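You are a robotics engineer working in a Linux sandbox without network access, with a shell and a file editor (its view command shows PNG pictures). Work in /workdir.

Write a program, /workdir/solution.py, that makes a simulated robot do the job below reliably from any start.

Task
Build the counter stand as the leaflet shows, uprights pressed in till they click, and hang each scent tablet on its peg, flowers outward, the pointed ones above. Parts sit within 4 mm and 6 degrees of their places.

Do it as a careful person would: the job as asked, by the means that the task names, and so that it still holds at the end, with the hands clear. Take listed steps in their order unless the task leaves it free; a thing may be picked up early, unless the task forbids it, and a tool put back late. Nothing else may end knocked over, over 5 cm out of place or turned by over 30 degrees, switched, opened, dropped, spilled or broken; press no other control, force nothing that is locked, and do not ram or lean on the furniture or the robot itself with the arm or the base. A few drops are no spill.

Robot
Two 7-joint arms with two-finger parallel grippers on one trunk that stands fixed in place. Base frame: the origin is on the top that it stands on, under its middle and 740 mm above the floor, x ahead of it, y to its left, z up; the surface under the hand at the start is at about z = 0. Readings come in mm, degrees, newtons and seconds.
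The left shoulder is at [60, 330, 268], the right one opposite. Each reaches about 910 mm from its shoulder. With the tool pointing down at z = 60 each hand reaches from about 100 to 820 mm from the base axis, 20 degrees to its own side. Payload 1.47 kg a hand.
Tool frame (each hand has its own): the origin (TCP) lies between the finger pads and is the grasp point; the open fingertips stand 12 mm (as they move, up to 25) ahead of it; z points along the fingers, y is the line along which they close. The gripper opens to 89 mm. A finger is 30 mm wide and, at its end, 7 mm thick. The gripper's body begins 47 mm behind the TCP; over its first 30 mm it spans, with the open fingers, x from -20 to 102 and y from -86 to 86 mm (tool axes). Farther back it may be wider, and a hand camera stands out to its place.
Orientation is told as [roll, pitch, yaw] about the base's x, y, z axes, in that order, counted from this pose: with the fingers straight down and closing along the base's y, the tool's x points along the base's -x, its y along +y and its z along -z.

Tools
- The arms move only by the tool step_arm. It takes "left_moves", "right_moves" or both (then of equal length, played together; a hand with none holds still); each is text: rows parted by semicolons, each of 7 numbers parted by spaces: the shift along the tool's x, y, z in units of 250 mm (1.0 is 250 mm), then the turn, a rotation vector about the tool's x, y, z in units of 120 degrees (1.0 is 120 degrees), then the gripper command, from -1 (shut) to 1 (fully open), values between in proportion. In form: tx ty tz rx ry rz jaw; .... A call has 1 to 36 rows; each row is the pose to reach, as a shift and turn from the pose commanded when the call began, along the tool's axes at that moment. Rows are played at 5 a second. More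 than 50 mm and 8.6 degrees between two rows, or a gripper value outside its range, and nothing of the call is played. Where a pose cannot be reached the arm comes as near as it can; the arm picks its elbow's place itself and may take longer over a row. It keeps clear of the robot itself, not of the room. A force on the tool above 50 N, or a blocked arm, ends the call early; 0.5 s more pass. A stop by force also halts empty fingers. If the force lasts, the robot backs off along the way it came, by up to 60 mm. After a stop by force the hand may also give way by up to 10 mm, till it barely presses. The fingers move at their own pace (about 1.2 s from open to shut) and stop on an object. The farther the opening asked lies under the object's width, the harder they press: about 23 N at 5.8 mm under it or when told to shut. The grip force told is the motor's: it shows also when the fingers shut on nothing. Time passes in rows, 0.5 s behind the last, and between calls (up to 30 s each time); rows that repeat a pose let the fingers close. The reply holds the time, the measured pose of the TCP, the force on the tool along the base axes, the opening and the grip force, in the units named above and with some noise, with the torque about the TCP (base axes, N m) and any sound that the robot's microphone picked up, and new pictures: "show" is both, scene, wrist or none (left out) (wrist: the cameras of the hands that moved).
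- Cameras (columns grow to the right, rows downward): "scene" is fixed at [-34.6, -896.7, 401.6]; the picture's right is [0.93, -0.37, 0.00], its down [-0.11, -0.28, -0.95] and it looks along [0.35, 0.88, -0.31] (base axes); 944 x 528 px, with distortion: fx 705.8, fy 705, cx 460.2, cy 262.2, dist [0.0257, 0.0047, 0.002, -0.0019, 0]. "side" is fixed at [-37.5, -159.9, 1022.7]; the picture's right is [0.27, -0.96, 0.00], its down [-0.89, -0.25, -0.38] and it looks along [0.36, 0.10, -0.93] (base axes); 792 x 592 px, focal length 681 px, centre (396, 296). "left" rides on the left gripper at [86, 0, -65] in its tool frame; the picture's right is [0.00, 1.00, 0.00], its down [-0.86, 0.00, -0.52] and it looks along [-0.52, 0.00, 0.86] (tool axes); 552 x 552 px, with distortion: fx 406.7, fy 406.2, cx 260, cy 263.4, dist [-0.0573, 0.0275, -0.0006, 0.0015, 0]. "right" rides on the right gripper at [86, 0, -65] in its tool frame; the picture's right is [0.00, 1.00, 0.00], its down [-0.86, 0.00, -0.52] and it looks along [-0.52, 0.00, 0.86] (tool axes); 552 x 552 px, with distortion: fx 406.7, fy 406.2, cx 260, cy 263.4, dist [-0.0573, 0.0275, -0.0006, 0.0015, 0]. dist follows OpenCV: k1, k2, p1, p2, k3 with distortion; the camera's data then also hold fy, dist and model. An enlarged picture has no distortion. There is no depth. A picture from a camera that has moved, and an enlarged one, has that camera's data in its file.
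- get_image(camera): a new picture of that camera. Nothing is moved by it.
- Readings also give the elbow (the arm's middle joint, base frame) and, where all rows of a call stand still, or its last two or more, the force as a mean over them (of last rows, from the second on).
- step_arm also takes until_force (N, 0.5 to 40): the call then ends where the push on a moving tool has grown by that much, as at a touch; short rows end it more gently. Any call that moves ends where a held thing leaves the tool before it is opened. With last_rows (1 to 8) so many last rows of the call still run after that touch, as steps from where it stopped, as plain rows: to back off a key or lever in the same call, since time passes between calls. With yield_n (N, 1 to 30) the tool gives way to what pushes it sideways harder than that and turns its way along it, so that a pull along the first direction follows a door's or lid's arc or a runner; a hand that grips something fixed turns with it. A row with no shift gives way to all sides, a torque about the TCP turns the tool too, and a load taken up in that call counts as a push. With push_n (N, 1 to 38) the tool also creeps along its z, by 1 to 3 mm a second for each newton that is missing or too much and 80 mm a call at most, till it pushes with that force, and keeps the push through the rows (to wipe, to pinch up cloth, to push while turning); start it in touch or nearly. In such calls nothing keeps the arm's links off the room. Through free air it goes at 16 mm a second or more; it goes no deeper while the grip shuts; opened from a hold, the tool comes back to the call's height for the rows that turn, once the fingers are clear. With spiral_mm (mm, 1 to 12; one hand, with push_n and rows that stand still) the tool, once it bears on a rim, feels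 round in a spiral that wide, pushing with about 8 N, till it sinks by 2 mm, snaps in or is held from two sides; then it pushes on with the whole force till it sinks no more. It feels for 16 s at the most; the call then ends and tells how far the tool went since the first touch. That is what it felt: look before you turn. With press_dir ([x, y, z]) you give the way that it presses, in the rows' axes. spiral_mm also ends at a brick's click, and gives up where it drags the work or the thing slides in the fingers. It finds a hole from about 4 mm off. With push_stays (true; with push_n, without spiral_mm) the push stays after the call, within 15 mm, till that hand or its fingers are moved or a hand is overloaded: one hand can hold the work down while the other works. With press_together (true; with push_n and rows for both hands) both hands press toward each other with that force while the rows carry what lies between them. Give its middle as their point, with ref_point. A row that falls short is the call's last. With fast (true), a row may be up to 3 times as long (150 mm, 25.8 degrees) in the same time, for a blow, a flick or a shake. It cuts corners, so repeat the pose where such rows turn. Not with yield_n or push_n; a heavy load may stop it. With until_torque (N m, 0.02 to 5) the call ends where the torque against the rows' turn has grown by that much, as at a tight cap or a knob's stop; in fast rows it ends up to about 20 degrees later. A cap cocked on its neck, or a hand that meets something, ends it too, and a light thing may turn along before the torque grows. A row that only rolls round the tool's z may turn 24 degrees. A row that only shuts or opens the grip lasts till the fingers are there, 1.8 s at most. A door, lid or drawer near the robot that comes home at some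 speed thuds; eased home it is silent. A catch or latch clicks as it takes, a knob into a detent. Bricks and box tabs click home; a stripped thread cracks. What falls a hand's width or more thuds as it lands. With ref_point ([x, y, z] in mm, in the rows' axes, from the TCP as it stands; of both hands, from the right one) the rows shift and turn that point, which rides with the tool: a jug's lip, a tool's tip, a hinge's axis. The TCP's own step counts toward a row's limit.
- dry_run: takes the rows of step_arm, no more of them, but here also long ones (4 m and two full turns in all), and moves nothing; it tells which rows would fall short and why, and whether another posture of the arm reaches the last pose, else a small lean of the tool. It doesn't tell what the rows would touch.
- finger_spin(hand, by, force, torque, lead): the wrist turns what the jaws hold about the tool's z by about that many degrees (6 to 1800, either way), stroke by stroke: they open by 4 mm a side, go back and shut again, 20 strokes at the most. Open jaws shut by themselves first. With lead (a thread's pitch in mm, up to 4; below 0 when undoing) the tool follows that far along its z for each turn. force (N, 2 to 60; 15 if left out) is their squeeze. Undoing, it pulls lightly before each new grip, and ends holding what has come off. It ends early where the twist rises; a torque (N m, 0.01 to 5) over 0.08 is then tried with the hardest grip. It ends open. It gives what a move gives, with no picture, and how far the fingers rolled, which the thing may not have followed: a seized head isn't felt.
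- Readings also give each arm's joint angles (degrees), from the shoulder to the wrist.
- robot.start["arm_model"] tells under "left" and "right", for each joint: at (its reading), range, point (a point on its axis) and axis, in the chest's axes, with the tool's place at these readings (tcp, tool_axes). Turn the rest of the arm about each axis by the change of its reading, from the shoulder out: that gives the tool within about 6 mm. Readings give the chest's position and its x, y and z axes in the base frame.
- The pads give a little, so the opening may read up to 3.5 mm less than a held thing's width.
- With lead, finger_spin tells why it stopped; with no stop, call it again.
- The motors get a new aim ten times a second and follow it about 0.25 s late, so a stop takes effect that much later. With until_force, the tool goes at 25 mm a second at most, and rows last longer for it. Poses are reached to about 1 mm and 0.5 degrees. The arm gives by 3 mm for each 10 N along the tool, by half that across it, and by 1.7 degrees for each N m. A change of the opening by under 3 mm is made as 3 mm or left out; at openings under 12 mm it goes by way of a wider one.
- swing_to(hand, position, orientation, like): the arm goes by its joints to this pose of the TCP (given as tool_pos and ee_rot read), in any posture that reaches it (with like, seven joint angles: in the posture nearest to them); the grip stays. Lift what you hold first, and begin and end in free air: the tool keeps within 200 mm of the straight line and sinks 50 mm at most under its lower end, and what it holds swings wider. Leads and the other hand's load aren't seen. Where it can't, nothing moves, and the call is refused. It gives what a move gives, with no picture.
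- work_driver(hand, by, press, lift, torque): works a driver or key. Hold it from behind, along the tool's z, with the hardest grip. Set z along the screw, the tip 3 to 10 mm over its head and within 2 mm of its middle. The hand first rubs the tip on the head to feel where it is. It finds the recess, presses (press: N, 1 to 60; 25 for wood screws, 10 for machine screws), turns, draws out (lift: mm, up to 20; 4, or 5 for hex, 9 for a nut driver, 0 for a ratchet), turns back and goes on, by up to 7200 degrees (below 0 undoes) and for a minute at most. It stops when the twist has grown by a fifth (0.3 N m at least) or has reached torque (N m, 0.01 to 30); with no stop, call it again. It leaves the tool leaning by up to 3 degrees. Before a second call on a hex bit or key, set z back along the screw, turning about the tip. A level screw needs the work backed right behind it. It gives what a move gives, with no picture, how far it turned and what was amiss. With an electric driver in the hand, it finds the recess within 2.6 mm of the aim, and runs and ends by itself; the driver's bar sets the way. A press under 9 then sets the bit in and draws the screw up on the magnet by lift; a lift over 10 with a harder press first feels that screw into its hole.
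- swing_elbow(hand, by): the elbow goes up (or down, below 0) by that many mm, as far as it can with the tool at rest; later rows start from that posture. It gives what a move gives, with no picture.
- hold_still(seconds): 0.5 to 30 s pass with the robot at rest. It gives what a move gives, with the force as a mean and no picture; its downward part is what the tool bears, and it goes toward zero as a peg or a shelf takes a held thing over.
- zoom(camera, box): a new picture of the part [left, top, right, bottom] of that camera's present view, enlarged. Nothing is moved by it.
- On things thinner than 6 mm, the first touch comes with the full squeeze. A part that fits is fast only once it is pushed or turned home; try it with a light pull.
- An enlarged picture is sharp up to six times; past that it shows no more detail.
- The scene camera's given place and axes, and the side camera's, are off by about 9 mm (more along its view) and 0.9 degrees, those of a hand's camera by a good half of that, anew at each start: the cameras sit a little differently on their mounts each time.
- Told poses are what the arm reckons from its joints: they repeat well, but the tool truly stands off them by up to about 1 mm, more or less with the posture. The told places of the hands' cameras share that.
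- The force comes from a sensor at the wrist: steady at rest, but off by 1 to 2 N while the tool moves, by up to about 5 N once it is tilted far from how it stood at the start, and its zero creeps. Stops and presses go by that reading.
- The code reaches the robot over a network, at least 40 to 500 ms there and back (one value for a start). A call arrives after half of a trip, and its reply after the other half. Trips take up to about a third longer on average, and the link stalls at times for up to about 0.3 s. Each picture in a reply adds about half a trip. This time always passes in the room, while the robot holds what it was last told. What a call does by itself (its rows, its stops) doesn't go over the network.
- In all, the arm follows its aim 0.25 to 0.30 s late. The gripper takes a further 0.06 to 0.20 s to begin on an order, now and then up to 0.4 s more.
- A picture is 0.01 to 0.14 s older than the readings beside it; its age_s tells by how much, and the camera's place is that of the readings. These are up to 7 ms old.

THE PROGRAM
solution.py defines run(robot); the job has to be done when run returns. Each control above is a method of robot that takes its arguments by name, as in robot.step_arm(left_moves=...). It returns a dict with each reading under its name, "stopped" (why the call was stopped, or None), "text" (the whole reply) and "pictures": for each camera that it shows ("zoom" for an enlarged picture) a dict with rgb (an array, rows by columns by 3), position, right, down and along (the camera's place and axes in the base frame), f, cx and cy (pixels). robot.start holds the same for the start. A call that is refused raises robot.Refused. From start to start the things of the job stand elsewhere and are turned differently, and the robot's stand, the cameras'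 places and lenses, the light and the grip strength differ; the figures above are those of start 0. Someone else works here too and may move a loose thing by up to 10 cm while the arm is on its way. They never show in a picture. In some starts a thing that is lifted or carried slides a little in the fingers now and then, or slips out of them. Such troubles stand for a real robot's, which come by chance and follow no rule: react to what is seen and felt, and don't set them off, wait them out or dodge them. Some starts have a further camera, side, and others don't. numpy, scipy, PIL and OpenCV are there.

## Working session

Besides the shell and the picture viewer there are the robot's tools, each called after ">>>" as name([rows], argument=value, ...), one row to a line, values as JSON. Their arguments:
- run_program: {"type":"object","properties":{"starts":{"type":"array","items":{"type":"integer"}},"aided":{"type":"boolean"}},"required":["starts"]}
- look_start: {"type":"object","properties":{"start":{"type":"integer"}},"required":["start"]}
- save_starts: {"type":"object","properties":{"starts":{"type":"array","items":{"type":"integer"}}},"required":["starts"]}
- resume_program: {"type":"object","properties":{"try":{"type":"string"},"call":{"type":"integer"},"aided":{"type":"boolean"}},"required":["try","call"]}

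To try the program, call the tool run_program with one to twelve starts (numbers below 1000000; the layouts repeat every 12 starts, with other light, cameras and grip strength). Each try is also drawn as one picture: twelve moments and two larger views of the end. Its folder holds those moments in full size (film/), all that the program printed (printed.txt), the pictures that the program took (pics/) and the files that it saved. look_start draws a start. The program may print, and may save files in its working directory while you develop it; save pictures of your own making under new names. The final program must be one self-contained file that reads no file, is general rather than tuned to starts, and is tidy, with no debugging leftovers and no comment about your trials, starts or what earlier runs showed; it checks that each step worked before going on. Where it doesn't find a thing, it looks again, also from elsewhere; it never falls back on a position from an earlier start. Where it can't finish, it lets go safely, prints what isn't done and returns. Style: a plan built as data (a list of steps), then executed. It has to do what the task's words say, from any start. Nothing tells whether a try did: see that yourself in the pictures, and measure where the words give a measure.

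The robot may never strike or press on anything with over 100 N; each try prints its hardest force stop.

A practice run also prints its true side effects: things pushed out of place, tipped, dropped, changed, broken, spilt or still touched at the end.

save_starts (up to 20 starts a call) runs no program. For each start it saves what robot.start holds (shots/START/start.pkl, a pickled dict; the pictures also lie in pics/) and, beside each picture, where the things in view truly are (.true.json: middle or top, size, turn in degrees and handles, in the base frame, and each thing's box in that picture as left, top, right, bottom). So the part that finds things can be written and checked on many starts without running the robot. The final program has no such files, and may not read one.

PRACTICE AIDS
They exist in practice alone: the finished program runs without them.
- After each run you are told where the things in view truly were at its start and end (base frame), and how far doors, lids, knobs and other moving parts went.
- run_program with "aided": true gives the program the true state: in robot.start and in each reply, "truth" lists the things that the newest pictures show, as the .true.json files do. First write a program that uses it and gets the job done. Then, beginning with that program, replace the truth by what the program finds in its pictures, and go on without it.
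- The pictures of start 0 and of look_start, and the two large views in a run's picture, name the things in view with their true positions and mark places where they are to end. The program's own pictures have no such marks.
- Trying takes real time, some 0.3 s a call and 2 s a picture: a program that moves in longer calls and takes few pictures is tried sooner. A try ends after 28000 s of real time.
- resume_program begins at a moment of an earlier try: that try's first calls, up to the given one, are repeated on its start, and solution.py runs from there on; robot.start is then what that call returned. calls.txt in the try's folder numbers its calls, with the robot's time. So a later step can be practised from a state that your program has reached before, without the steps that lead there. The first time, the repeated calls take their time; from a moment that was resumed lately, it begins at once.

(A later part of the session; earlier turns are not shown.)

```bash
cd /workdir; cat src/06_parts.py src/07_scene.py
```

```text
# ---------------------------------------------------------------- the parts and how they are handled

UNUSUAL = 10.0   # grasps that cost this much are only thought of when no other will do


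@dataclass(eq=False)
class Grasp:
    """The tool's pose in a part's axes, the part's width there, and how open the fingers come."""
    tool: np.ndarray
    width: float
    opening: float
    cost: float


def grasps_at(point, closing, approach, width, opening, cost):
    """The two grasps with the TCP at a point, with the camera on one side or on the other."""
    return [Grasp(frame(point, side * np.cross(closing, approach), approach), width, opening, cost)
            for side in (1, -1)]


def slanted(direction, about, angle):
    return carry(turn(angle * np.asarray(about, float)), direction)


def grasps_lying(floor, closing, down, leans, width, opening):
    """Grasps of a part that lies on the table at the point floor, leaning about the closing line."""
    grasps = []
    for lean in leans:
        approach, angle = slanted(down, closing, lean), np.radians(abs(lean))
        tip = floor - down * (1.5 + 15.5 * np.sin(angle))
        grasps += grasps_at(tip - fingertip(width) * approach, closing, approach, width, opening, UNUSUAL)
    return grasps


def stands(pose):
    return pose[2, 2] > 0.95


class Thing:
    """Something on the table: its shape, and its pose when that is known."""
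    holder = Solids()                 # what it stands in when it is as supplied
    supplied = np.eye(4)              # how it then stands
    rests = ()                        # the other ways in which it can rest on the table
    leans = ()                        # and the ways in which it may lean on something
    turns = (np.eye(4),)              # the turns that leave it looking the same
    play = (6, 6, 0.7, 0.2, 0.2, 2)   # how far it may be from where it was last seen
    guesses = 3                       # how many places a search tries for it

    def __init__(self, name, shape):
        self.name, self.shape = name, shape
        self.pose, self.stand, self.placed = None, Solids(), False

    def centre(self, pose):
        return carry(pose, self.shape.centre)

    def in_holder(self, pose):
        return stands(pose) and abs(pose[2, 3] - self.supplied[2, 3]) < 3

    def play_at(self, pose):
        return self.play if stands(pose) and pose[2, 3] < self.supplied[2, 3] + 3 else (5, 5, 1.5, 3, 3, 4)

    def lies(self):
        """The ways in which it may have come to rest after a fall: flat, raised, or leaning."""
        flat = [*self.rests, *([] if len(self.holder.radii) else [self.supplied])]
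        return flat, [shifted(rest, 16 * Z) for rest in flat] + list(self.leans)

    def both_ways(self, pose):
        """The poses that a search doesn't tell from this one."""
        return [pose, turn(180 * Z, self.centre(pose)) @ pose]

    def oriented(self, pose, views, others):
        """The pose, turned round if something other than its edges shows that it should be."""
        return pose

    def miss(self, pose, goal):
        """How far a pose is from a goal, in mm and degrees."""
        angle = min(norm(rotvec_of(inv(goal @ spin) @ pose)) for spin in self.turns)
        return np.array([norm(self.centre(pose) - self.centre(goal)), angle])


class Leaflet(Thing):
    play = (8, 8, 2, 1.5, 0.3, 2)
    guesses = 1


class Part(Thing):
    """A part of the stand, with its seat in the axes of the thing that carries it."""
    way_in = ()                       # offsets from the seat: free air, the entry, the end
    release = 6.0                     # how much wider the fingers go to let it go
    slack = (1, 1, 5, 1, 1, 1)        # how far it may be from its seat once it is let go there
    tolerance = (3.0, 4.0)            # how near its seat it has to be seen: mm and degrees
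    secure = True                     # false while it still has to click
    returnable = False                # whether it goes back into its holder as into its seat

    def __init__(self, name, shape, support, seat):
        super().__init__(name, shape)
        self.support, self.seat = support, seat
        self.home = None              # where it was taken from its holder, if it can go back there

    @property
    def goal(self):
        return self.support.pose @ self.seat

    @staticmethod
    def short_of(arm, goal):
        """Where the held part is, in the axes of its goal."""
        return (inv(goal) @ arm.tool @ arm.grip)[:3, 3]

    @staticmethod
    def tool_at(arm, goal, offset):
        return goal @ move_by(*offset) @ inv(arm.grip)

    @staticmethod
    def feel_for_hole(rig, arm, force, width):
        rig.play(arm, [arm.aim] * 3, push_n=force, spiral_mm=width, press_dir=(-arm.aim[2, :3]).tolist())


class Upright(Part):
    holder = Solids.box((-30, -30, -8), (30, 30, FOOT_TENON - 0.5))
    supplied = move_by(0, 0, 8)
    rests = (move_by(0, 0, 8) @ turn(90 * Y),)
    turns = tuple(turn(angle * Z) for angle in range(0, 360, 6))
    play = (5, 5, 0.7, 1, 1, 0)
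    guesses = 5
    way_in = (55 * Z, (FOOT_TENON + 5) * Z, 0 * Z)
    release = 14.0
    slack = (1.5, 1.5, 3, 1, 1, 0)
    secure, returnable = False, True

    def __init__(self, name, length, support, seat):
        super().__init__(name, upright_shape(length), support, seat)
        self.grasps = grasps_at((0, 0, length - 43), X, -Z, 16, 34, 0)[:1]
        for z in (length - 45, length - 70):
            self.grasps += grasps_lying(np.array([0, 8, z]), X, Y, (-40, -20, 0), 16, 36)

    def insert(self, rig, arm, goal):
        """Lowers the tenon into its socket and presses on till it clicks."""
        rig.heard = ""
        rig.glide(arm, self.tool_at(arm, goal, -4 * Z), step=2.0, until_force=6)
        if self.short_of(arm, goal)[2] > FOOT_TENON - 6:
            self.feel_for_hole(rig, arm, 10, 5)
        if self.short_of(arm, goal)[2] > 6:
            raise Setback("the tenon didn't go into its socket")
        for force in (26, 36):
            if "snap" not in rig.heard:
                rig.glide(arm, shifted(arm.aim, -force * 0.6 * Z), step=1.0, until_force=force)
                rig.glide(arm, shifted(arm.aim, (arm.tool[2, 3] - arm.aim[2, 3]) * Z))
        self.secure = "snap" in rig.heard


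class Rail(Part):
    rests = (move_by(0, 11, 9) @ turn(90 * X) @ turn(180 * Z), move_by(0, 0, RAIL_HEIGHT) @ turn(180 * Y))
    play = (6, 6, 0.7, 0.2, 0.2, 1.5)
    way_in = (55 * Z, (TOP_TENON + 5) * Z, 0 * Z)
    release = 16.0
    slack = (1, 1, 7, 1, 2, 0.4)
    tolerance = (3.0, 1.5)

    def __init__(self, name, slotted, support, seat):
        super().__init__(name, rail_shape(slotted), support, seat)
        self.grasps = [grasp for tilt in (0, -15, 15) for grasp in grasps_at(
            (0, 0, 29 + abs(tilt) / 6), Y, slanted(-Z, Y, tilt), RAIL_WIDTH, 40, abs(tilt) / 5)]
        self.grasps += grasps_lying(np.array([0, 9, 11]), Z, Y, (0, -20, 20, -38, 38), RAIL_HEIGHT, 42)

    def insert(self, rig, arm, goal):
        """Lowers the rail over both tenons, giving way sideways, till it lies on the shoulders."""
        rig.glide(arm, self.tool_at(arm, goal, -3 * Z), step=2.0, until_force=10, yield_n=2)
        if self.short_of(arm, goal)[2] > TOP_TENON - 4.5:
            raise Setback("the rail didn't go over the tenons")


class Tablet(Part):
    holder = Solids.box((-36, -28, -6), (36, 28, 9.5))
    supplied = move_by(0, 0, 6)
    rests = (move_by(0, -31, 5) @ turn(-90 * X), np.eye(4), move_by(-31, 0, 21) @ turn(90 * Y))
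    leans = tuple(move_by(0, 0, z) @ turn(-tilt * X) @ turn(roll * Y) @ move_by(0, 0, -31)
                  for tilt, roll, z in ((90, 0, 22), (60, 0, 28), (30, 0, 40), (60, 90, 26), (25, 90, 34),
                                        (60, 180, 28), (30, 180, 40), (45, 45, 34), (45, -45, 34)))
    play = (5, 5, 0.7, 1.5, 0.5, 5)
    way_in = (np.array([0, -42, HANG_DROP]), np.array([0, -27, HANG_DROP]), HANG_DROP * Z)
    release = 5.5
    slack = (1, 4, 1, 2, 2, 3)
    tolerance = (3.5, 5.5)
    FACE = np.array([(x, 0, z) for x in np.arange(-15, 16, 1.5) for z in np.arange(12, 39, 1.5)])

    def __init__(self, name, pointed, colour, support, peg):
        seat = move_by(PEG_XS[peg], -HANG_AHEAD, PEG_Z - HANG_DROP - EYELET_Z)
        super().__init__(name, tablet_shape(pointed, colour), support, seat)
        self.grasps = []
        for tilt in (15, 11, 7, 22, 30, 0, -12, -24, -36):
            approach = slanted(-Z, X, tilt)
            pad = np.array([0, -7 if tilt > 0 else 0, 29.5])
            self.grasps += grasps_at(pad - 12 * approach, X, approach, TABLET_WIDTH, 53, abs(tilt - 15) / 6)
        for tilt in (0, -25, 25, -12, 12, -36, 36, -48, 48):
            approach = slanted(-Z, Y, tilt)
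            self.grasps += grasps_at(38 * Z - 13 * approach, Y, approach, 10, 22, 7 + abs(tilt) / 9)
        for tilt in (-18, -30, -42, -54, 42):
            approach = slanted(-Z, X, tilt)
            self.grasps += grasps_at(33 * Z - 16 * approach, X, approach, TABLET_WIDTH, 51, UNUSUAL)
        for side in (-1, 1):
            self.grasps += grasps_lying(np.array([0, 5 * side, 22]), X, side * Y, side * np.array([-45, -25, 0]),
                                        TABLET_WIDTH, 56)

    def both_ways(self, pose):
        return [pose] if stands(pose) else super().both_ways(pose)

    def flowers(self, pose, views, others):
        """From -1 to 1: how clearly the pictures show a patterned front and a plain back."""
        evidence, weight = 0.0, 0.5
        for view in views:
            toward = carry(inv(pose), view.eye) - self.shape.centre
            points = carry(pose, self.FACE + 5 * np.sign(toward[1]) * Y)
            pixels = view.project(points)
            seen = view.inside(pixels) & ~Solids.join([others, view.fingers]).hides(points, view.eye, margin=1.5)
            if seen.mean() > 0.4:
                colours = np.log(view.sample(view.smooth, pixels[None])[0, seen] + 8)
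                plane = self.FACE[seen] + Y
                pattern = (colours - plane @ np.linalg.lstsq(plane, colours, rcond=None)[0]).std()
                worth = ramp(abs(toward[1]) * view.focal[0] / norm(toward) ** 2, 0.12, 0.6) * seen.mean()
                evidence -= worth * np.sign(toward[1]) * np.clip(2 * np.log(pattern / 0.08), -1, 1)
                weight += worth
        return evidence / weight

    def oriented(self, pose, views, others):
        return pose @ turn(180 * Z) if self.flowers(pose, views, others) < -0.2 else pose

    def insert(self, rig, arm, goal):
        """Slides the eyelet over the peg and lowers it on to it."""
        rig.glide(arm, self.tool_at(arm, goal, self.way_in[-1]), step=2.0, until_force=3.5)
        if self.short_of(arm, goal)[1] < -3:
            raise Setback("the eyelet didn't go over the peg")
        rig.glide(arm, self.tool_at(arm, goal, 0.7 * Z), step=0.8, until_force=2)


class Sign(Part):
    holder = Solids.box((-72, -19, -6), (72, 19, 9.5))
    supplied = move_by(0, 0, 6)
    rests = (move_by(0, -25, 3) @ turn(-90 * X),)
    turns = (np.eye(4), turn(180 * Z))
    play = (6, 6, 0.7, 1.5, 0.2, 3)
    way_in = (45 * Z, (SLOT_DEPTH + 5) * Z, 0 * Z)
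    release = 20.0
    slack = (1, 1.5, 4, 3, 2, 0.5)
    tolerance = (3.5, 6.0)
    returnable = True

    def __init__(self, name, support):
        super().__init__(name, sign_shape(), support, move_by(0, 0, RAIL_HEIGHT - SLOT_DEPTH))
        self.grasps = [grasp for tilt in (0, 15, -15, 30, -30, 45, -45) for grasp in grasps_at(
            (0.8 * tilt, 0, 46), Y, slanted(-Z, Y, tilt), 6, 30, abs(tilt) / 5)[:1]]

    def insert(self, rig, arm, goal):
        """Lowers the sign into the slot, feeling for it if it lands on the rim."""
        rig.glide(arm, self.tool_at(arm, goal, -3 * Z), step=1.5, until_force=6, yield_n=2)
        if self.short_of(arm, goal)[2] > SLOT_DEPTH / 2:
            self.feel_for_hole(rig, arm, 8, 3)
        if self.short_of(arm, goal)[2] > SLOT_DEPTH / 2:
            raise Setback("the sign didn't go into the slot")


# ---------------------------------------------------------------- what is known about the table

AREA = ((60, -620), (760, 520))   # the part of the top that is searched
TOP = Solids.box((-400, -1500, -200), (1500, 1500, 0))
FIXTURES = Solids.join([
    Solids.box((-150, -50, 0), (68, 50, 112), 15), Solids.box((-200, -45, 0), (20, 45, 1200)),  # the mast
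    Solids.box((715, -1500, 0), (1000, 1500, 2000)),                                            # the wall
    Solids.box((130, 530, 0), (900, 1500, 90)), Solids.box((500, 530, 0), (900, 1500, 280))])   # others' work
LEANING_PLAY = (8, 8, 8, 11, 11, 9)
SURE = 0.5                        # the quality from which a fit counts


class Scene:
    """The things on the table, where they were last seen, and the room that they leave."""

    def __init__(self):
        self.base, self.leaflet = Thing("base", base_shape()), Leaflet("leaflet", leaflet_shape())
        self.parts = stand_parts(self.base)
        self.things = [self.base, self.leaflet, *self.parts]
        self.surveyed = False

    def solids(self, *without, holders=True):
        known = [thing.shape.solids.at(thing.pose) for thing in self.things
                 if thing.pose is not None and thing not in without]
        return Solids.join(known + [thing.stand for thing in self.things if holders])

    def room(self, *without, holders=True):
        """All that is in the way; until the survey is done, also wherever unseen things may be."""
        solids = [self.solids(*without, holders=holders), FIXTURES]
        if self.leaflet.pose is None:
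            solids.append(Solids.box((480, -900, 0), (900, 900, 280)))
        else:
            solids.append(Solids.box((-210, 150, 0), (210, 300, 265)).at(self.leaflet.pose))
        if not self.surveyed:
            heights = [2 * thing.shape.centre[2] for thing in self.parts if thing.pose is None]
            solids.append(Solids.box((170, -900, 0), (900, 900, max(heights, default=0) + 15)))
        return Solids.join(solids)

    def put(self, thing, pose):
        """Notes a thing's pose; what is mounted on it goes along, and so does its holder."""
        thing.pose = pose
        if thing.in_holder(pose) and not thing.placed:
            thing.stand = thing.holder.at(placed(*pose[:3, 3], yaw_of(pose)))
        for part in self.parts:
            if part.placed and part.support is thing:
                self.put(part, part.goal)

    def hiding(self, thing, pose):
        """The solids that may hide a thing at this pose."""
        holder = thing.holder.at(pose) if thing.in_holder(pose) else Solids()
        return Solids.join([self.solids(thing, holders=False), holder])

    def refit(self, thing, pose, views, spread=None, also=Solids()):
        """Fits a thing near a pose, in the best of the views."""
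        spread = thing.play_at(pose) if spread is None else spread
        others = Solids.join([self.hiding(thing, pose), also])
        pivot = placed(*thing.centre(pose), yaw_of(pose))
        found = fit(thing.shape, pose, best_views(thing.shape, pose, views, others, 3), spread, others, pivot)
        found.pose = thing.oriented(found.pose, views, others)
        return found

    def spot_base(self, views):
        """The base as the best single view shows it, for a camera that isn't calibrated yet."""
        base = self.base
        fits = [fit(base.shape, pose, [view], UNCALIBRATED)
                for seed in Atlas(views, *AREA).scan(base.shape, base.supplied, 3)
                for pose in base.both_ways(seed) for view in views]
        best = max(fits, key=lambda found: found.quality * found.share, default=None)
        if best and best.quality * best.share > SURE:
            base.pose = placed(*best.pose[:2, 3], 0, yaw_of(best.pose))

    def sightings(self, thing, atlas, fallen):
        """Fits of the thing at the likeliest places, as it is supplied or as it may have fallen."""
        flat, askew = thing.lies() if fallen else ([thing.supplied], [])
        for rests, spread in ((flat, None), (askew, LEANING_PLAY)):
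            for seed in (seed for rest in rests for seed in atlas.scan(thing.shape, rest, thing.guesses)):
                for pose in thing.both_ways(seed):
                    found = self.refit(thing, pose, atlas.views, spread)
                    if spread and found.quality > 0.6 * SURE:
                        found = self.refit(thing, found.pose, atlas.views, np.divide(spread, 3))
                    if found.quality > SURE:
                        yield found

    def find(self, things, views, fallen=True):
        """Searches the views for these things; returns those that it didn't find."""
        atlas = Atlas(views, *AREA)
        for thing in things:
            thing.pose = None
        for has_fallen in (False, True)[:1 + fallen]:
            missing = [thing for thing in things if thing.pose is None and (thing.rests or not has_fallen)]
            sightings = [(shape, found) for shape, thing in {thing.shape: thing for thing in missing}.items()
                         for found in self.sightings(thing, atlas, has_fallen)]
            for shape, found in sorted(sightings, key=lambda entry: -entry[1].quality * entry[1].share ** 0.5):
                thing = next((thing for thing in missing if thing.shape is shape and thing.pose is None), None)
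                taken = Solids.join([self.solids(holders=False), TOP])
                if thing and (thing is self.base or taken.gap(carry_balls(found.pose, shape.balls)) > -3):
                    self.put(thing, found.pose)
        for thing in (thing for thing in things if thing.pose is not None):
            again = self.refit(thing, thing.pose, views, np.minimum(thing.play_at(thing.pose), 1.5))
            if again.quality > SURE:
                self.put(thing, again.pose)
        return [thing for thing in things if thing.pose is None]


def stand_parts(base):
    """The parts, each with its seat as the leaflet shows it."""
    def upright(row, side):
        length = RAIL_Z[row] + TOP_TENON - BASE_TOP + FOOT_TENON
        seat = move_by(SOCKET_X * (1 if side == "right" else -1), ROW_Y[row], BASE_TOP - FOOT_TENON)
        return Upright(f"{side} {'tall' if row == 'upper' else 'short'} upright", length, base, seat)
    parts = [upright(row, side) for row in ("upper", "lower") for side in ("left", "right")]
    lower = Rail("plain rail", False, base, move_by(0, ROW_Y["lower"], RAIL_Z["lower"]))
    upper = Rail("slotted rail", True, base, move_by(0, ROW_Y["upper"], RAIL_Z["upper"]))
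    parts += [lower, upper]
    parts += [Tablet(f"{colour} arched tablet", False, colour, lower, peg)
              for peg, colour in enumerate(("pink", "yellow", "blue", "green"))]
    parts += [Tablet(f"{colour} pointed tablet", True, colour, upper, peg)
              for peg, colour in enumerate(("purple", "green", "pink", "yellow"))]
    return parts + [Sign("header sign", upper)]
```

```bash
cd /workdir; cat src/08_planning.py; cat dev/hooks.py; cat dev/lib.py dev/ed.py dev/replay.py
```

```text
# ---------------------------------------------------------------- choosing grasps and ways

HOVER_HEIGHTS = (25, 65, 110)
LEAST_GAP = 1.0


@dataclass
class Way:
    """Straight moves of the tool that begin and end in free air, and the posture to begin in."""
    cost: float
    joints: np.ndarray
    poses: list
    part_pose: np.ndarray


def backed_off(part, grip, tool):
    """The tool's pose drawn back along the fingers till they are clear of the part."""
    balls = carry_balls(grip, part.shape.balls)
    near = balls[np.abs(balls[:, 0]) < 16 + balls[:, 3] + 20]
    return tool @ move_by(0, 0, (near[:, 2] - near[:, 3]).min() - 35)


class Planner:
    """Finds ways for the arms that keep clear of what the scene holds."""

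    def __init__(self, rig, scene):
        self.rig, self.scene = rig, scene
        self.daring = 0.0   # grows with each setback, so that the next choices are other ones

    def whim(self):
        return self.daring * self.rig.random.normal()

    def room(self, arm, *without):
        other = self.rig.other(arm)
        return Solids.join([self.scene.room(*without), TOP, other.solids(PARKED)])

    def easiest_posture(self, arm, poses, room):
        """The easiest posture with the tool at one of the poses, of which earlier ones are preferred."""
        hand = arm.hand(arm.width, arm.load)
        options = [(arm.strain(joints) + 0.5 * rank + self.whim(), joints, pose)
                   for rank, pose in enumerate(poses) for joints in arm.postures(pose)]
        for _, joints, pose in sorted(options, key=lambda option: option[0]):
            if next(arm.gaps(joints, room, hand)) > 15:
                return joints, pose
        raise NoWay("the arm can't get there")

    def best_way(self, arm, options, room, hands):
        """Of (clearance, poses, part's pose), the best that the arm can follow, from as far as it can.

        The way begins and ends some way up, or else back along the fingers; hands are the
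        balls that fill the hand as it comes and as it goes.
        """
        def promise(option):
            strain = min(map(arm.strain, arm.postures(option[1][0])), default=np.inf)
            return strain - min(option[0], 8) + self.whim()
        for gap, poses, part_pose in sorted(options, key=promise)[:10]:
            for outward in (Z, -poses[0][:3, 2]):
                way = None
                for height in HOVER_HEIGHTS:
                    whole = [shifted(poses[0], height * outward), *poses, shifted(poses[-1], height * outward)]
                    if min(hand_gap(hands[0], whole[:2], room), hand_gap(hands[1], whole[-2:], room)) < 2:
                        break
                    path = line_up(arm, whole, room)
                    if path is None or way and arm.strain(path) > way.cost + min(gap, 8) + 2:
                        break
                    way = Way(arm.strain(path) - min(gap, 8), path[0], whole, part_pose)
                if way:
                    return way
        return None

    def way_to_take(self, arm, part, pose, grasp):
        """The way to a grasp of the part at this pose, and out again with it."""
        room, grip, options = self.room(arm, part), inv(grasp.tool), []
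        with_part = Solids.join([room, part.shape.solids.at(pose)])
        hands = arm.hand(grasp.opening), arm.hand(grasp.width, (part.shape, grip))
        seated = part.miss(pose, part.goal)[0] < 22
        out = [part.goal[:3, :3] @ offset for offset in part.way_in[::-1]] if seated else [35 * Z]
        for turned in (pose @ spin for spin in part.turns):
            tool = turned @ grasp.tool
            near = backed_off(part, grip, tool)
            gap = hand_gap(hands[0], [near, tool], with_part)
            if gap > LEAST_GAP:
                options.append((gap, [near, tool, *(shifted(tool, shift) for shift in out)], turned))
        return self.best_way(arm, options, room, hands)

    def way_to_leave(self, arm, part, grip, width, goal, way_in):
        """The way to bring a held part to a goal by these offsets, and to go from it."""
        room, options = self.room(arm, part), []
        with_part = Solids.join([room, part.shape.solids.at(goal)])
        hands = arm.hand(width, (part.shape, grip)), arm.hand(width + part.release)
        for turned in (goal @ spin for spin in part.turns):
            poses = [shifted(turned @ inv(grip), goal[:3, :3] @ offset) for offset in way_in]
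            away = backed_off(part, grip, poses[-1])
            gap = hand_gap(hands[1], [away, poses[-1]], with_part)
            if gap > 0:
                gap = min(gap + 1, hand_gap(arm.hand(width), poses, room), hand_gap(hands[0], poses[:2], room) + 5)
            if gap > LEAST_GAP:
                options.append((gap, [*poses, away], turned))
        return self.best_way(arm, options, room, hands)

    def way_to_seat(self, arm, part, grip, width):
        return self.way_to_leave(arm, part, grip, width, part.goal, part.way_in)

    def choose(self, part):
        """An arm, a grasp and the way to it: the best that reaches the seat, or else a stopover."""
        @functools.cache
        def to_seat(arm, grasp):
            return self.way_to_seat(arm, part, inv(grasp.tool), grasp.width)

        def mountable(pose):
            return any(to_seat(arm, grasp) and self.way_to_take(arm, part, pose, grasp)
                       for arm, grasp in pairs if grasp.cost < UNUSUAL)
        pairs = sorted(itertools.product(self.rig.arms, part.grasps), key=lambda pair: pair[1].cost)
        for unusual in (False, True):
            takes = [(grasp.cost + way.cost + 4 * arm.resting + self.whim(), arm, grasp, way)
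                     for arm, grasp in pairs if (grasp.cost >= UNUSUAL) == unusual
                     and (way := self.way_to_take(arm, part, part.pose, grasp))]
            direct = [(cost + to_seat(arm, grasp).cost, arm, grasp, way)
                      for cost, arm, grasp, way in takes if to_seat(arm, grasp)]
            for _, arm, grasp, way in sorted(direct or takes, key=lambda take: take[0]):
                if direct or self.way_to_stopover(arm, part, inv(grasp.tool), grasp.width, mountable):
                    return arm, grasp, way, mountable
        raise Setback("no grasp was found that leads to its place")

    def free_spots(self, arm, part):
        """Places on the table with plenty of room about them, the handiest for the arm first."""
        room, handy = self.scene.room(part), arm.shoulder * (1, 0.6, 0) + 300 * X
        radius = norm(part.shape.centre) + 10
        spots = [np.array([x, y, 0.0]) for x in range(180, 600, 30) for y in range(-390, 400, 30)]
        gaps = [room.gap(np.array([[*spot[:2], z, radius] for z in (20, 120)])) for spot in spots]
        chosen = []
        for spot, gap in sorted(zip(spots, gaps), key=lambda entry: norm(entry[0] - handy) - 8 * (entry[1] + self.whim())):
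            if gap > 10 and all(norm(spot - other) > 100 for other in chosen):
                chosen.append(spot)
        return chosen[:4]

    def way_to_stopover(self, arm, part, grip, width, suits=lambda pose: True):
        """The way to put a held part back into its holder or down on the table, in a pose that suits."""
        poses = [placed(*spot, yaw) @ rest for rest in sorted(part.lies()[0], key=stands, reverse=True)
                 for spot in self.free_spots(arm, part) for yaw in (-90, -45, -135, 0, 180, 45, 135, 90)]
        goals = [(pose, [pose[2, :3] * z for z in (50, 8, 0)]) for pose in poses]
        for goal, way_in in [(part.home, part.way_in)] * (part.home is not None) + goals:
            way = self.way_to_leave(arm, part, grip, width, goal, way_in)
            if way and suits(goal):
                return way
        return None


# ---- development only: logs every call
import pickle as _pickle, time as _time, traceback as _tb, builtins as _b
np.set_printoptions(suppress=True, precision=1, linewidth=220)
class _Spy:
    def __init__(s, robot):
        s._r = robot; s.start = robot.start; s.Refused = robot.Refused; s.log = []; s.last = robot.start; s.notes = []
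        s.log.append(('start', {}, s._slim(robot.start)))
    def _slim(s, r):
        r = dict(r); r['pictures'] = {k: dict(p, rgb=cv2.imencode('.png', np.asarray(p['rgb'], np.uint8))[1]) for k, p in r.get('pictures', {}).items() if k not in ('scene', 'side')}
        return r
    def __getattr__(s, name):
        def call(**kw):
            try: r = getattr(s._r, name)(**kw)
            except s.Refused as e:
                s.log.append((name, kw, str(e))); raise
            s.log.append((name, kw, s._slim(r))); s.last = {**s.last, **r}
            if name == 'swing_to':
                d = np.array(r[kw['hand'] + '_joint angles']) - kw['like']
                if np.abs(d).max() > 15: print('   swing off', np.array(kw['like']), d)
            return r
        return call
def print(*a): _b.print('[%d]' % (len(SPY.log) - 1), *[str(x)[:230] if 'Traceback' not in str(x) else x for x in a])
_run = run
def run(robot):
    global SPY
    SPY = _Spy(robot); t = _time.process_time()
    try: _run(SPY)
    except Exception: print(_tb.format_exc())
    print('robot time', SPY.last['time_s'], 'cpu', round(_time.process_time() - t))
    _pickle.dump(SPY.log, open('log.pkl', 'wb'))
"""dev: loads the sources as one module"""
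import glob,pickle,json,sys,time,os
exec(compile(''.join(open(f).read() for f in sorted(glob.glob('/workdir/src/*.py'))),'/workdir/tmp/all.py','exec'))
open('/workdir/tmp/all.py','w').write(''.join(open(f).read() for f in sorted(glob.glob('/workdir/src/*.py'))))
sys.path.insert(0,'/workdir/dev')
from mont import montage
np.set_printoptions(suppress=True,precision=2,linewidth=200)
def view_of(pic,lens,width=88.7):
    told=frame(pic['position'],pic['right'],pic['along'])
    return View(pic,lens,width)
def load_view(path,lens,width=88.7):
    pic=json.load(open(path+'.json')); pic['rgb']=cv2.imread(path+'.png')[...,::-1]
    return view_of(pic,lens,width)
def overlay(view,fits,scale=2,crop=False):
    im=cv2.resize(view.smooth.astype(np.uint8)[...,::-1],None,fx=scale,fy=scale,interpolation=cv2.INTER_CUBIC); P=[]
    for f in fits:
        for e,off,clear in f.matches:
            if e.view is not view: continue
            for p,o,c in zip(e.pixels,off,clear):
                q=((p+.5)*scale-.5); P.append(q)
                cv2.circle(im,tuple((q*8).astype(int)),8,(0,255,0) if abs(o)<.8 and c>.5 else (0,255,255) if abs(o)<1.6 and c>.5 else (0,0,255),-1,cv2.LINE_AA,3)
    if crop and P:
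        lo=np.maximum(np.min(P,0)-25,0).astype(int); hi=(np.max(P,0)+25).astype(int); im=im[lo[1]:hi[1],lo[0]:hi[0]]
    return im
def desc(p): return '%s yaw %.2f tilt %.2f'%(p[:3,3],yaw_of(p),angle_between(p[:3,2],Z))
def load_run(d):
    L=pickle.load(open(glob.glob(f'/workdir/runs/{d}*/log.pkl')[0],'rb'))
    for n,kw,r in L:
        if isinstance(r,dict):
            for p in r['pictures'].values(): p['rgb']=cv2.imdecode(p['rgb'],1)
    return L
def load_survey(d):
    L=load_run(d); tags,truth=pickle.load(open(glob.glob(f'/workdir/runs/{d}*/tags.pkl')[0],'rb'))
    lens={h:Lens() for h in HANDS}; V=[]
    for i,tag in tags:
        (h,p),=L[i][2]['pictures'].items(); v=View(p,lens[h],88.7); v.tag,v.hand=tag,h; V.append(v)
    return V,lens,truth
def bgr(v): return v.smooth.astype(np.uint8)[...,::-1].copy()
SURVEYS=sorted(d.split('/')[-1] for d in glob.glob('/workdir/runs/00[89]_*'))
def truth_things(truth):
    """name -> list of poses (foot frames)"""
    out={}
    for t in truth:
        n=t['name']; p=placed(*t['centre'][:2],t['foot_top_z'][0],t['yaw'])
        if 'rail' in n: p=p@move_by(0,13,0)
        if not any(norm(p[:3,3]-q[:3,3])<5 for q in out.get(n,[])): out.setdefault(n,[]).append(p)
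    return out
RACK=[('yellow',0),('purple',1),('pink',1),('green',0),('yellow',1),('pink',0),('blue',0),('green',1)]
def true_parts(truth):
    T=truth_things(truth); out=[]
    tabs=T['arched scent tablet']+T['pointed scent tablet']; R=inv(tabs[0])
    tabs.sort(key=lambda p:(round((R@p)[1,3]/53),(R@p)[0,3]))
    out+=[(f'{c} {"pointed" if k else "arched"}',tablet_shape(k,c),p) for (c,k),p in zip(RACK,tabs)]
    out+=[('base',base_shape(),T['marble stand base'][0]),('sign',sign_shape(),T['header sign'][0]),('plain',rail_shape(False),T['plain peg rail'][0]),('slotted',rail_shape(True),T['slotted peg rail'][0])]
    out+=[(n,upright_shape(l),p) for n,l in(('short',114),('tall',198)) for p in T[n+' upright']]
    return out
def looks(d):
    """(call, record, view, scene, truth) for each recorded look"""
    d=glob.glob(f'/workdir/runs/{d}*')[0]; L=pickle.load(open(d+'/log.pkl','rb')); rec=pickle.load(open(d+'/rec.pkl','rb'))
    for k,r in rec.items():
        p=L[k][2]['pictures'][r['arm']]; lens=Lens(); lens.error,lens.table=r['error'],r['table']
        v=View(dict(p,rgb=cv2.imdecode(p['rgb'],1)),lens,r['width']); S=Scene(); S.surveyed=r['surveyed']
        for t in S.things: t.pose,t.placed=r['things'][t.name]
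        S.by={t.name:t for t in S.things}
        yield k,r,v,S,L[k][2].get('truth',[])
def sub(path, old, new, count=1):
    s=open(path).read(); assert old in s, (path, old[:70]); open(path,'w').write(s.replace(old,new,count))
def cut(path, a, b, new):
    s=open(path).read(); i=s.index(a); j=s.index(b,i) if b else len(s); open(path,'w').write(s[:i]+new+s[j:])
G,SH,V,SE,A,PA,SC,P,J=['/workdir/src/'+n+'.py' for n in '01_geometry 02_shapes 03_vision 04_search 05_arm 06_parts 07_scene 08_planning 09_job'.split()]
"""dev: replays a try with its own solution.py; records what the fits were given"""
import pickle,glob,sys,types,cv2,numpy as np
class Done(BaseException): pass
def replay(d,patch=None,until=None,quiet=True):
    d=glob.glob(f'/workdir/runs/{d}*')[0]; L=pickle.load(open(d+'/log.pkl','rb'))
    src=open(d+'/solution.py').read().split('# ---- development only')[0]
    M=types.ModuleType('old'); sys.modules['old']=M; exec(compile(src,d+'/solution.py','exec'),M.__dict__)
    class Robot:
        class Refused(Exception): pass
        def __init__(s): s.k=0; s.start=s.dec(L[0][2])
        def dec(s,r): return dict(r,pictures={k:dict(p,rgb=cv2.imdecode(p['rgb'],1)) for k,p in r['pictures'].items()})
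        def __getattr__(s,name):
            def call(**kw):
                s.k+=1
                if s.k>=len(L) or (until and s.k>until): raise Done
                n,k,r=L[s.k]
                if n!=name or set(k)!=set(kw): print('DIVERGED at',s.k,n,name); raise Done
                if isinstance(r,str): raise s.Refused(r)
                return s.dec(r)
            return call
    R=Robot(); M.R=R; M.L=L
    init=M.Job.__init__
    def keep(job,robot): M.job=job; init(job,robot)
    M.Job.__init__=keep
    if quiet: M.print=lambda *a:None
    if patch: patch(M)
    try: M.run(R)
    except Done: pass
    return M
def record(d):
    """saves, for each look after the survey, the state before it"""
    rec={}
    def patch(M):
        look=M.Rig.look
        def spy(rig,arm):
            v=look(rig,arm); S=M.job.scene
            rec[M.R.k]=dict(arm=arm.name,width=arm.width,error=arm.lens.error.copy(),table=arm.lens.table,held=arm.held and arm.held.name,grip=arm.grip,
                things={t.name:(t.pose,t.placed) for t in S.things},surveyed=S.surveyed,caller=sys._getframe(1).f_code.co_name,tool=arm.tool,
                part=getattr(sys._getframe(1).f_locals.get('part'),'name',None))
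            return v
        M.Rig.look=spy
    M=replay(d,patch); pickle.dump(rec,open(glob.glob(f'/workdir/runs/{d}*')[0]+'/rec.pkl','wb')); print(d,len(rec),'looks, last call',M.R.k)
if __name__=='__main__':
    for d in sys.argv[1:]: record(d)
```

```bash
cd /workdir; cat src/09_job.py
```

```text
# ---------------------------------------------------------------- the job

ATTEMPTS = 12
OVERVIEW = ((280, 370, 25), (510, 340, 3), (480, 40, 0), (210, 50, 28))   # x, y on the arm's side, pitch
BASE_FROM_FAR = ((0, 380, -40, -5), (0, 380, -90, 25), (0, 380, 90, 25), (0, 380, 40, -5))
BASE_FROM_NEAR = ((100, 230, 70, 0), (-100, 230, -70, 0))   # along the base, distance, yaw, pitch
GRIP_PLAY, SLIDE_PLAY = (0.8, 0.6, 0.8, 0.3, 0.5, 0.3), (6, 0.7, 8, 0.5, 8, 0.5)
SUPPORT_PLAY = (2, 2, 1, 0.2, 0.2, 0.5)
MATCHES = 0.6   # the score from which a support counts as seen where it was


def aimed(target, distance, yaw, pitch):
    """The tool's pose from which its camera has the target in the middle, clear of the fingers."""
    tool = turn(yaw * Z) @ tool_pose((0, 0, 0), (0, pitch, 0))
    return shifted(tool, target - carry(tool @ CAMERA_MOUNT, distance * unit((0, -0.1, 1))))


class Job:
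    """The steps of the work, each of which checks its own result."""

    def __init__(self, robot):
        self.rig, self.scene = Rig(robot), Scene()
        self.planner = Planner(self.rig, self.scene)
        self.random, self.last_seen = self.rig.random, {}
        self.suits = None   # tells whether the part in hand could be mounted from a pose on the table
        self.tries = 0      # how often the part in hand has been brought to its seat

    # -- getting about

    def room(self, arm):
        other = self.rig.other(arm)
        return Solids.join([self.scene.room(), TOP, other.solids(other.joints)])

    def park(self, arm):
        if not arm.resting:
            joints = np.array(PARKED, float)
            self.rig.travel(arm, joints, arm.chain(joints)[0][0], self.room(arm))
            arm.resting = True

    def go(self, arm, joints, pose):
        """Takes an arm to a posture, once the other one is out of the way."""
        self.park(self.rig.other(arm))
        arm.resting = False
        self.rig.travel(arm, joints, pose, self.room(arm))

    def working_arm(self):
        return min(self.rig.arms, key=lambda arm: arm.resting)

    def withdraw(self, arm):
        """Goes back into free air the way it came."""
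        way, arm.way_out = arm.way_out[::-1], []
        if way:
            self.rig.glide(arm, *way, step=15.0)

    # -- looking

    def views_of(self, arm, sights):
        """Pictures of (target, distance, yaw, pitch), each from as near to that as the arm gets."""
        self.park(self.rig.other(arm))
        if not arm.held and arm.opening < FULL_OPENING:
            self.rig.set_fingers(arm, FULL_OPENING)
        views = []
        for target, distance, yaw, pitch in sights:
            poses = [aimed(target, distance * far, yaw + more_yaw, pitch + more_pitch)
                     for far in (1, 1.2, 1.5) for more_yaw in (0, -20, 20) for more_pitch in (0, -12)]
            with contextlib.suppress(NoWay):
                self.go(arm, *self.planner.easiest_posture(arm, poses, self.room(arm)))
                views.append(self.rig.look(arm))
        return views

    def overview(self, arm, stray=0.0):
        side = np.sign(arm.shoulder[1])
        return self.views_of(arm, [((x, y * side, 0) + stray * self.random.normal(size=3) * (1, 1, 0), 540,
                                    stray * self.random.normal() / 2, pitch) for x, y, pitch in OVERVIEW])

    def calibrate_on_base(self, arm, views, sights):
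        """Adds views of the base to the arm's views, and calibrates its camera on them."""
        base = self.scene.base
        views += self.views_of(arm, [(carry(base.pose, (x, 0, BASE_TOP)), *rest) for x, *rest in sights])
        pose = calibrate(arm.lens, base.shape, base.pose, views, self.scene.solids(base))
        base.pose = pose
        if pose is None:
            raise Setback("the base isn't where it was first seen")

    def update(self, views, wanted):
        """Checks the loose things against new views, and searches them for what has gone."""
        scene, gone = self.scene, {}
        for thing in scene.things:
            if thing.pose is not None and not thing.placed:
                found = scene.refit(thing, thing.pose, views)
                if found.quality > SURE:
                    scene.put(thing, found.pose)
                elif found.share > 0.5:
                    gone[thing] = thing.pose
        if wanted.pose is None:
            gone[wanted] = None
        for thing in scene.find(list(gone), views):
            thing.pose = None if thing is wanted else gone[thing]

    def search(self, thing):
        """Looks for a thing about where it was last, and then all over the table."""
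        arm, around, stray = self.working_arm(), self.last_seen[thing], self.random.normal() * 15
        views = self.views_of(arm, [(around, 380, yaw + stray, pitch) for yaw, pitch in ((-60, 5), (0, -8), (60, 5))])
        if isinstance(thing, Part) and norm(around - thing.centre(thing.goal)) < 30:
            found = self.scene.refit(thing, thing.goal, views, np.add(thing.slack, 1))
            if found.quality > SURE:
                return self.scene.put(thing, found.pose)
        self.update(views, thing)
        for arm in (arm, self.rig.other(arm)):
            if thing.pose is None and not self.rig.other(arm).held:
                views = views[-4:] + self.overview(arm, 30)
                self.update(views, thing)
        if thing.pose is None:
            raise Setback(f"the {thing.name} is nowhere to be seen")

    def lose(self, thing, where, why):
        self.last_seen[thing], thing.pose, thing.placed = where, None, False
        raise Setback(why)

    def sight_part(self, arm, part):
        """Looks at the part that the arm is about to take, and notes where it is."""
        scene, view = self.scene, self.rig.look(arm)
        found = scene.refit(part, part.pose, [view])
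        for twin in scene.parts:
            if twin.shape.colour == part.shape.colour and twin.pose is not None and not twin.placed \
                    and isinstance(twin, Tablet) and twin is not part:
                if fit(twin.shape, found.pose, [view], (1,) * 6, scene.hiding(part, part.pose)).score > found.score + 0.08:
                    part.pose, twin.pose = twin.pose, found.pose
                    raise Setback(f"it was mistaken for the {twin.name}")
        if found.quality < SURE:
            self.lose(part, part.centre(part.pose), "it isn't where it was")
        scene.put(part, found.pose)

    def sight_support(self, part, views, load=Solids()):
        """The part's seat as these views show it."""
        base, pose = self.scene.base, self.scene.base.pose
        found = self.scene.refit(base, pose, views, SUPPORT_PLAY, load)
        if found.score > MATCHES:
            pose = found.pose
        elif found.share > 0.12 or part.support is base:
            self.lose(base, base.centre(pose), "the base isn't where it was")
        if (base.miss(pose, base.pose) > (2.5, 0.8)).any():
            self.scene.put(base, pose)
        if part.support is not base:
            pose, on_base = pose @ part.support.seat, found.score > MATCHES
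            found = self.scene.refit(part.support, pose, views, SUPPORT_PLAY, load)
            if found.score > MATCHES:
                pose = found.pose
            elif found.share > 0.2 or not on_base:
                self.lose(base, base.centre(base.pose), f"the {part.support.name} isn't where it was")
        return pose @ part.seat

    def sight_grip(self, arm, view):
        """Notes how the held part sits in the fingers."""
        part = arm.held
        still, slid = (fit(part.shape, view.tool @ arm.grip, [view], spread, pivot=view.tool)
                       for spread in (GRIP_PLAY, SLIDE_PLAY))
        found = slid if slid.score > still.score + 0.1 else still
        if found.quality < SURE:
            raise Setback("it can't be made out in the fingers")
        arm.grip = inv(view.tool) @ part.oriented(found.pose, [view], Solids())

    def check_seated(self, part, views):
        """Notes whether these views show the part in its seat."""
        goal = self.sight_support(part, views)
        found = self.scene.refit(part, goal, views, part.slack)
        if found.quality < SURE:
            self.lose(part, part.centre(goal), f"the {part.name} isn't to be seen in its place")
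        miss = part.miss(found.pose, goal)
        part.placed = part.secure and (miss < part.tolerance).all()
        self.scene.put(part, part.goal if part.placed else found.pose)
        if not part.placed:
            raise Setback(f"the {part.name} is {miss[0]:.1f} mm and {miss[1]:.1f} degrees off" if part.secure else "it didn't click")

    # -- taking and leaving

    def take(self, part):
        rig = self.rig
        arm, grasp, way, self.suits = self.planner.choose(part)
        planned = part.pose

        def way_as_seen():
            self.sight_part(arm, part)
            if (part.miss(part.pose, planned) > (6, 5)).any():
                raise Setback("it stands otherwise than was planned for")
            arm.aim = arm.tool
            return [part.pose @ inv(planned) @ pose for pose in way.poses[1:]]
        rig.set_fingers(arm, grasp.opening)
        self.go(arm, way.joints, way.poses[0])
        near = way_as_seen()[0]
        arm.way_out = [way.poses[0]]
        rig.move(arm, near)
        near, tool, *out, up = way_as_seen()
        arm.way_out.append(near)
        rig.ease(arm, near, tool)
        rig.set_fingers(arm, 0.0)
        if not -4 < arm.width - grasp.width < 2.5:
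            rig.set_fingers(arm, grasp.opening)
            self.lose(part, part.centre(part.pose), "the fingers didn't close on it")
        if part.returnable and part.home is None and part.in_holder(part.pose):
            part.home = part.pose
        arm.held, arm.grip, arm.pinch, part.pose, self.tries = part, inv(grasp.tool), arm.width, None, 0
        arm.way_out = [up, out[-1]]
        rig.ease(arm, *out, force=25)
        rig.move(arm, up)
        arm.way_out = []

    def let_go(self, arm, away):
        """Opens the fingers a little and leaves by the poses that follow the present one."""
        part, pose = arm.held, arm.tool @ arm.grip
        self.rig.set_fingers(arm, arm.pinch + part.release)
        arm.held, part.pose = None, pose
        arm.way_out = [arm.aim @ step for step in away[::-1]]
        self.withdraw(arm)

    def set_down(self, arm, way):
        """Stands the held part on the table or in its holder."""
        if way is None:
            raise Setback("there is no way to set it down")
        part, (hover, high, low, end, *away) = arm.held, way.poses
        self.go(arm, way.joints, hover)
        arm.way_out = [hover, high]
        self.rig.move(arm, high)
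        self.rig.ease(arm, low)
        self.rig.glide(arm, shifted(end, -3 * Z), step=1.0, until_force=2.5)
        if not arm.holds() or arm.tool[2, 3] > end[2, 3] + 5:
            raise Setback("it couldn't be set down")
        self.let_go(arm, [inv(end) @ pose for pose in away])
        self.sight_part(arm, part)

    def seat(self, arm, way):
        """Brings the held part to its seat, by what the camera shows of both."""
        rig, part, (hover, *_, end, away, up) = self.rig, arm.held, way.poses
        spin, views, self.tries = inv(part.goal) @ way.part_pose, [], self.tries + 1
        self.go(arm, way.joints, hover)
        arm.way_out = [hover]
        for offsets in (part.way_in[:2], part.way_in[1:2]):
            views.append(rig.look(arm))
            if not arm.holds():
                raise Setback("it isn't in the fingers")
            self.sight_grip(arm, views[-1])
            goal = self.sight_support(part, views[-1:], part.shape.solids.at(arm.tool @ arm.grip))
            arm.grip = arm.grip @ inv(spin)
            spin = np.eye(4)
            change = inv(end) @ part.tool_at(arm, goal, part.way_in[-1])
            if norm(change[:3, 3]) > 7 or norm(rotvec_of(change)) > 5:
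                raise Setback("it sits otherwise than was planned for")
            arm.aim = arm.tool
            for offset in offsets:
                (rig.move if offset is part.way_in[0] else rig.ease)(arm, part.tool_at(arm, goal, offset))
                arm.way_out.append(arm.aim)
        part.insert(rig, arm, goal)
        if not arm.holds():
            raise Setback("it isn't in the fingers")
        self.let_go(arm, [inv(end) @ away, inv(end) @ up])
        self.check_seated(part, [rig.look(arm)])

    def recover(self):
        """Brings the hands back into free air, and notes what has left the fingers."""
        for arm in self.rig.arms:
            if arm.held:
                self.rig.play(arm, [arm.aim] * 6)
                if not arm.holds():
                    print(f"the {arm.held.name} has slipped from the fingers")
                    self.last_seen[arm.held], arm.held = arm.tool[:3, 3] * (1, 1, 0), None
            self.withdraw(arm)

    # -- the steps

    def lift_hands(self):
        for arm in self.rig.arms:
            x, _, z = arm.aim[:3, 3]
            self.rig.move(arm, shifted(arm.aim, (min(0, 370 - x), 0, max(0, 390 - z))))

    def survey(self):
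        """Finds the base, calibrates both cameras on it, and finds all the parts."""
        scene, views, stray = self.scene, [], 30 * (self.rig.arms[0].lens.table is not None)
        tall = [scene.leaflet, *(part for part in scene.parts if isinstance(part, Upright))]
        for arm in self.rig.arms:
            own = self.overview(arm, stray)
            arm.lens.table = table_colour(own)
            if scene.base.pose is None:
                scene.spot_base(own)
            if scene.base.pose is None:
                raise Setback("the base wasn't found")
            self.calibrate_on_base(arm, own, BASE_FROM_FAR)
            scene.find([thing for thing in tall if thing.pose is None], views + own, fallen=False)
            self.calibrate_on_base(arm, own, BASE_FROM_NEAR)
            views += own
        views += self.views_of(arm, [((260, -300, 40), 330, yaw, 10) for yaw in (-50, 20)])
        missing = scene.find([scene.leaflet, *scene.parts], views)
        if missing:
            raise Setback("not found: " + ", ".join(thing.name for thing in missing))
        scene.surveyed = True

    def empty_hands(self, keep=None):
        for arm in self.rig.arms:
            if arm.held not in (None, keep):
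                self.set_down(arm, self.planner.way_to_stopover(arm, arm.held, arm.grip, arm.pinch))

    def mount(self, part):
        """Takes the part and seats it, by way of the table if no one grasp does for both."""
        planner = self.planner
        for _ in range(4):
            if self.scene.base.pose is None:
                self.search(self.scene.base)
            self.empty_hands(keep=part)
            if self.working_arm().held is None:
                if part.pose is None:
                    self.search(part)
                if part.secure and (part.miss(part.pose, part.goal) < part.tolerance).all():
                    part.placed = True
                    return None
                self.take(part)
            arm = self.working_arm()
            hold = arm, part, arm.grip, arm.pinch
            way = planner.way_to_seat(*hold)
            stopover = None if way and self.tries < 4 else planner.way_to_stopover(*hold, self.suits)
            if way and not stopover:
                return self.seat(arm, way)
            self.set_down(arm, stopover or planner.way_to_stopover(*hold))
        raise Setback("no grasp led to its place")

    def inspect(self):
        """Looks at the stand from the front, and mounts anew what has come off it since."""
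        base, loose = self.scene.base, [part for part in self.scene.parts if isinstance(part, (Tablet, Sign))]
        for part in loose:
            if not part.placed:
                self.mount(part)
        if base.pose is None:
            self.search(base)
        views = self.views_of(self.working_arm(), [
            (carry(base.pose, (x, 0, 150)), 340, yaw_of(base.pose) + 90 + x / 3, -20) for x in (-50, 50)])
        for part in loose:
            self.check_seated(part, views)

    def clear_hands(self):
        self.empty_hands()
        for arm in self.rig.arms:
            self.park(arm)

    def carry_out(self, step):
        """Does one step, taking it up again after each setback; tells whether it got done."""
        for arm in self.rig.arms:
            arm.barred = []
        for attempt in range(ATTEMPTS):
            self.planner.daring = 1.5 * max(attempt - 1, 0)
            try:
                self.recover()
                step.action(*step.arguments)
                return True
            except Setback as setback:
                print(f"{step.title}: {setback}")
        return False


@dataclass
class Step:
    title: str
    action: callable
    arguments: tuple = ()
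    vital: bool = True   # whether the later steps build on it


def build_plan(job):
    return [Step("lift the hands", job.lift_hands),
            Step("find the parts", job.survey),
            *(Step(f"mount the {part.name}", job.mount, (part,), isinstance(part, (Upright, Rail)))
              for part in job.scene.parts),
            Step("look the stand over", job.inspect)]


def run(robot):
    job = Job(robot)
    for step in build_plan(job):
        done = job.carry_out(step)
        if step.vital and not done:
            break
    job.carry_out(Step("take the hands away", job.clear_hands))
    if done:
        print("The stand is built and the tablets are hung.")
    else:
        missing = [part.name for part in job.scene.parts if not part.placed]
        print(f"Not done: {step.title}. Not in place: {', '.join(missing) or 'unknown'}.")
```

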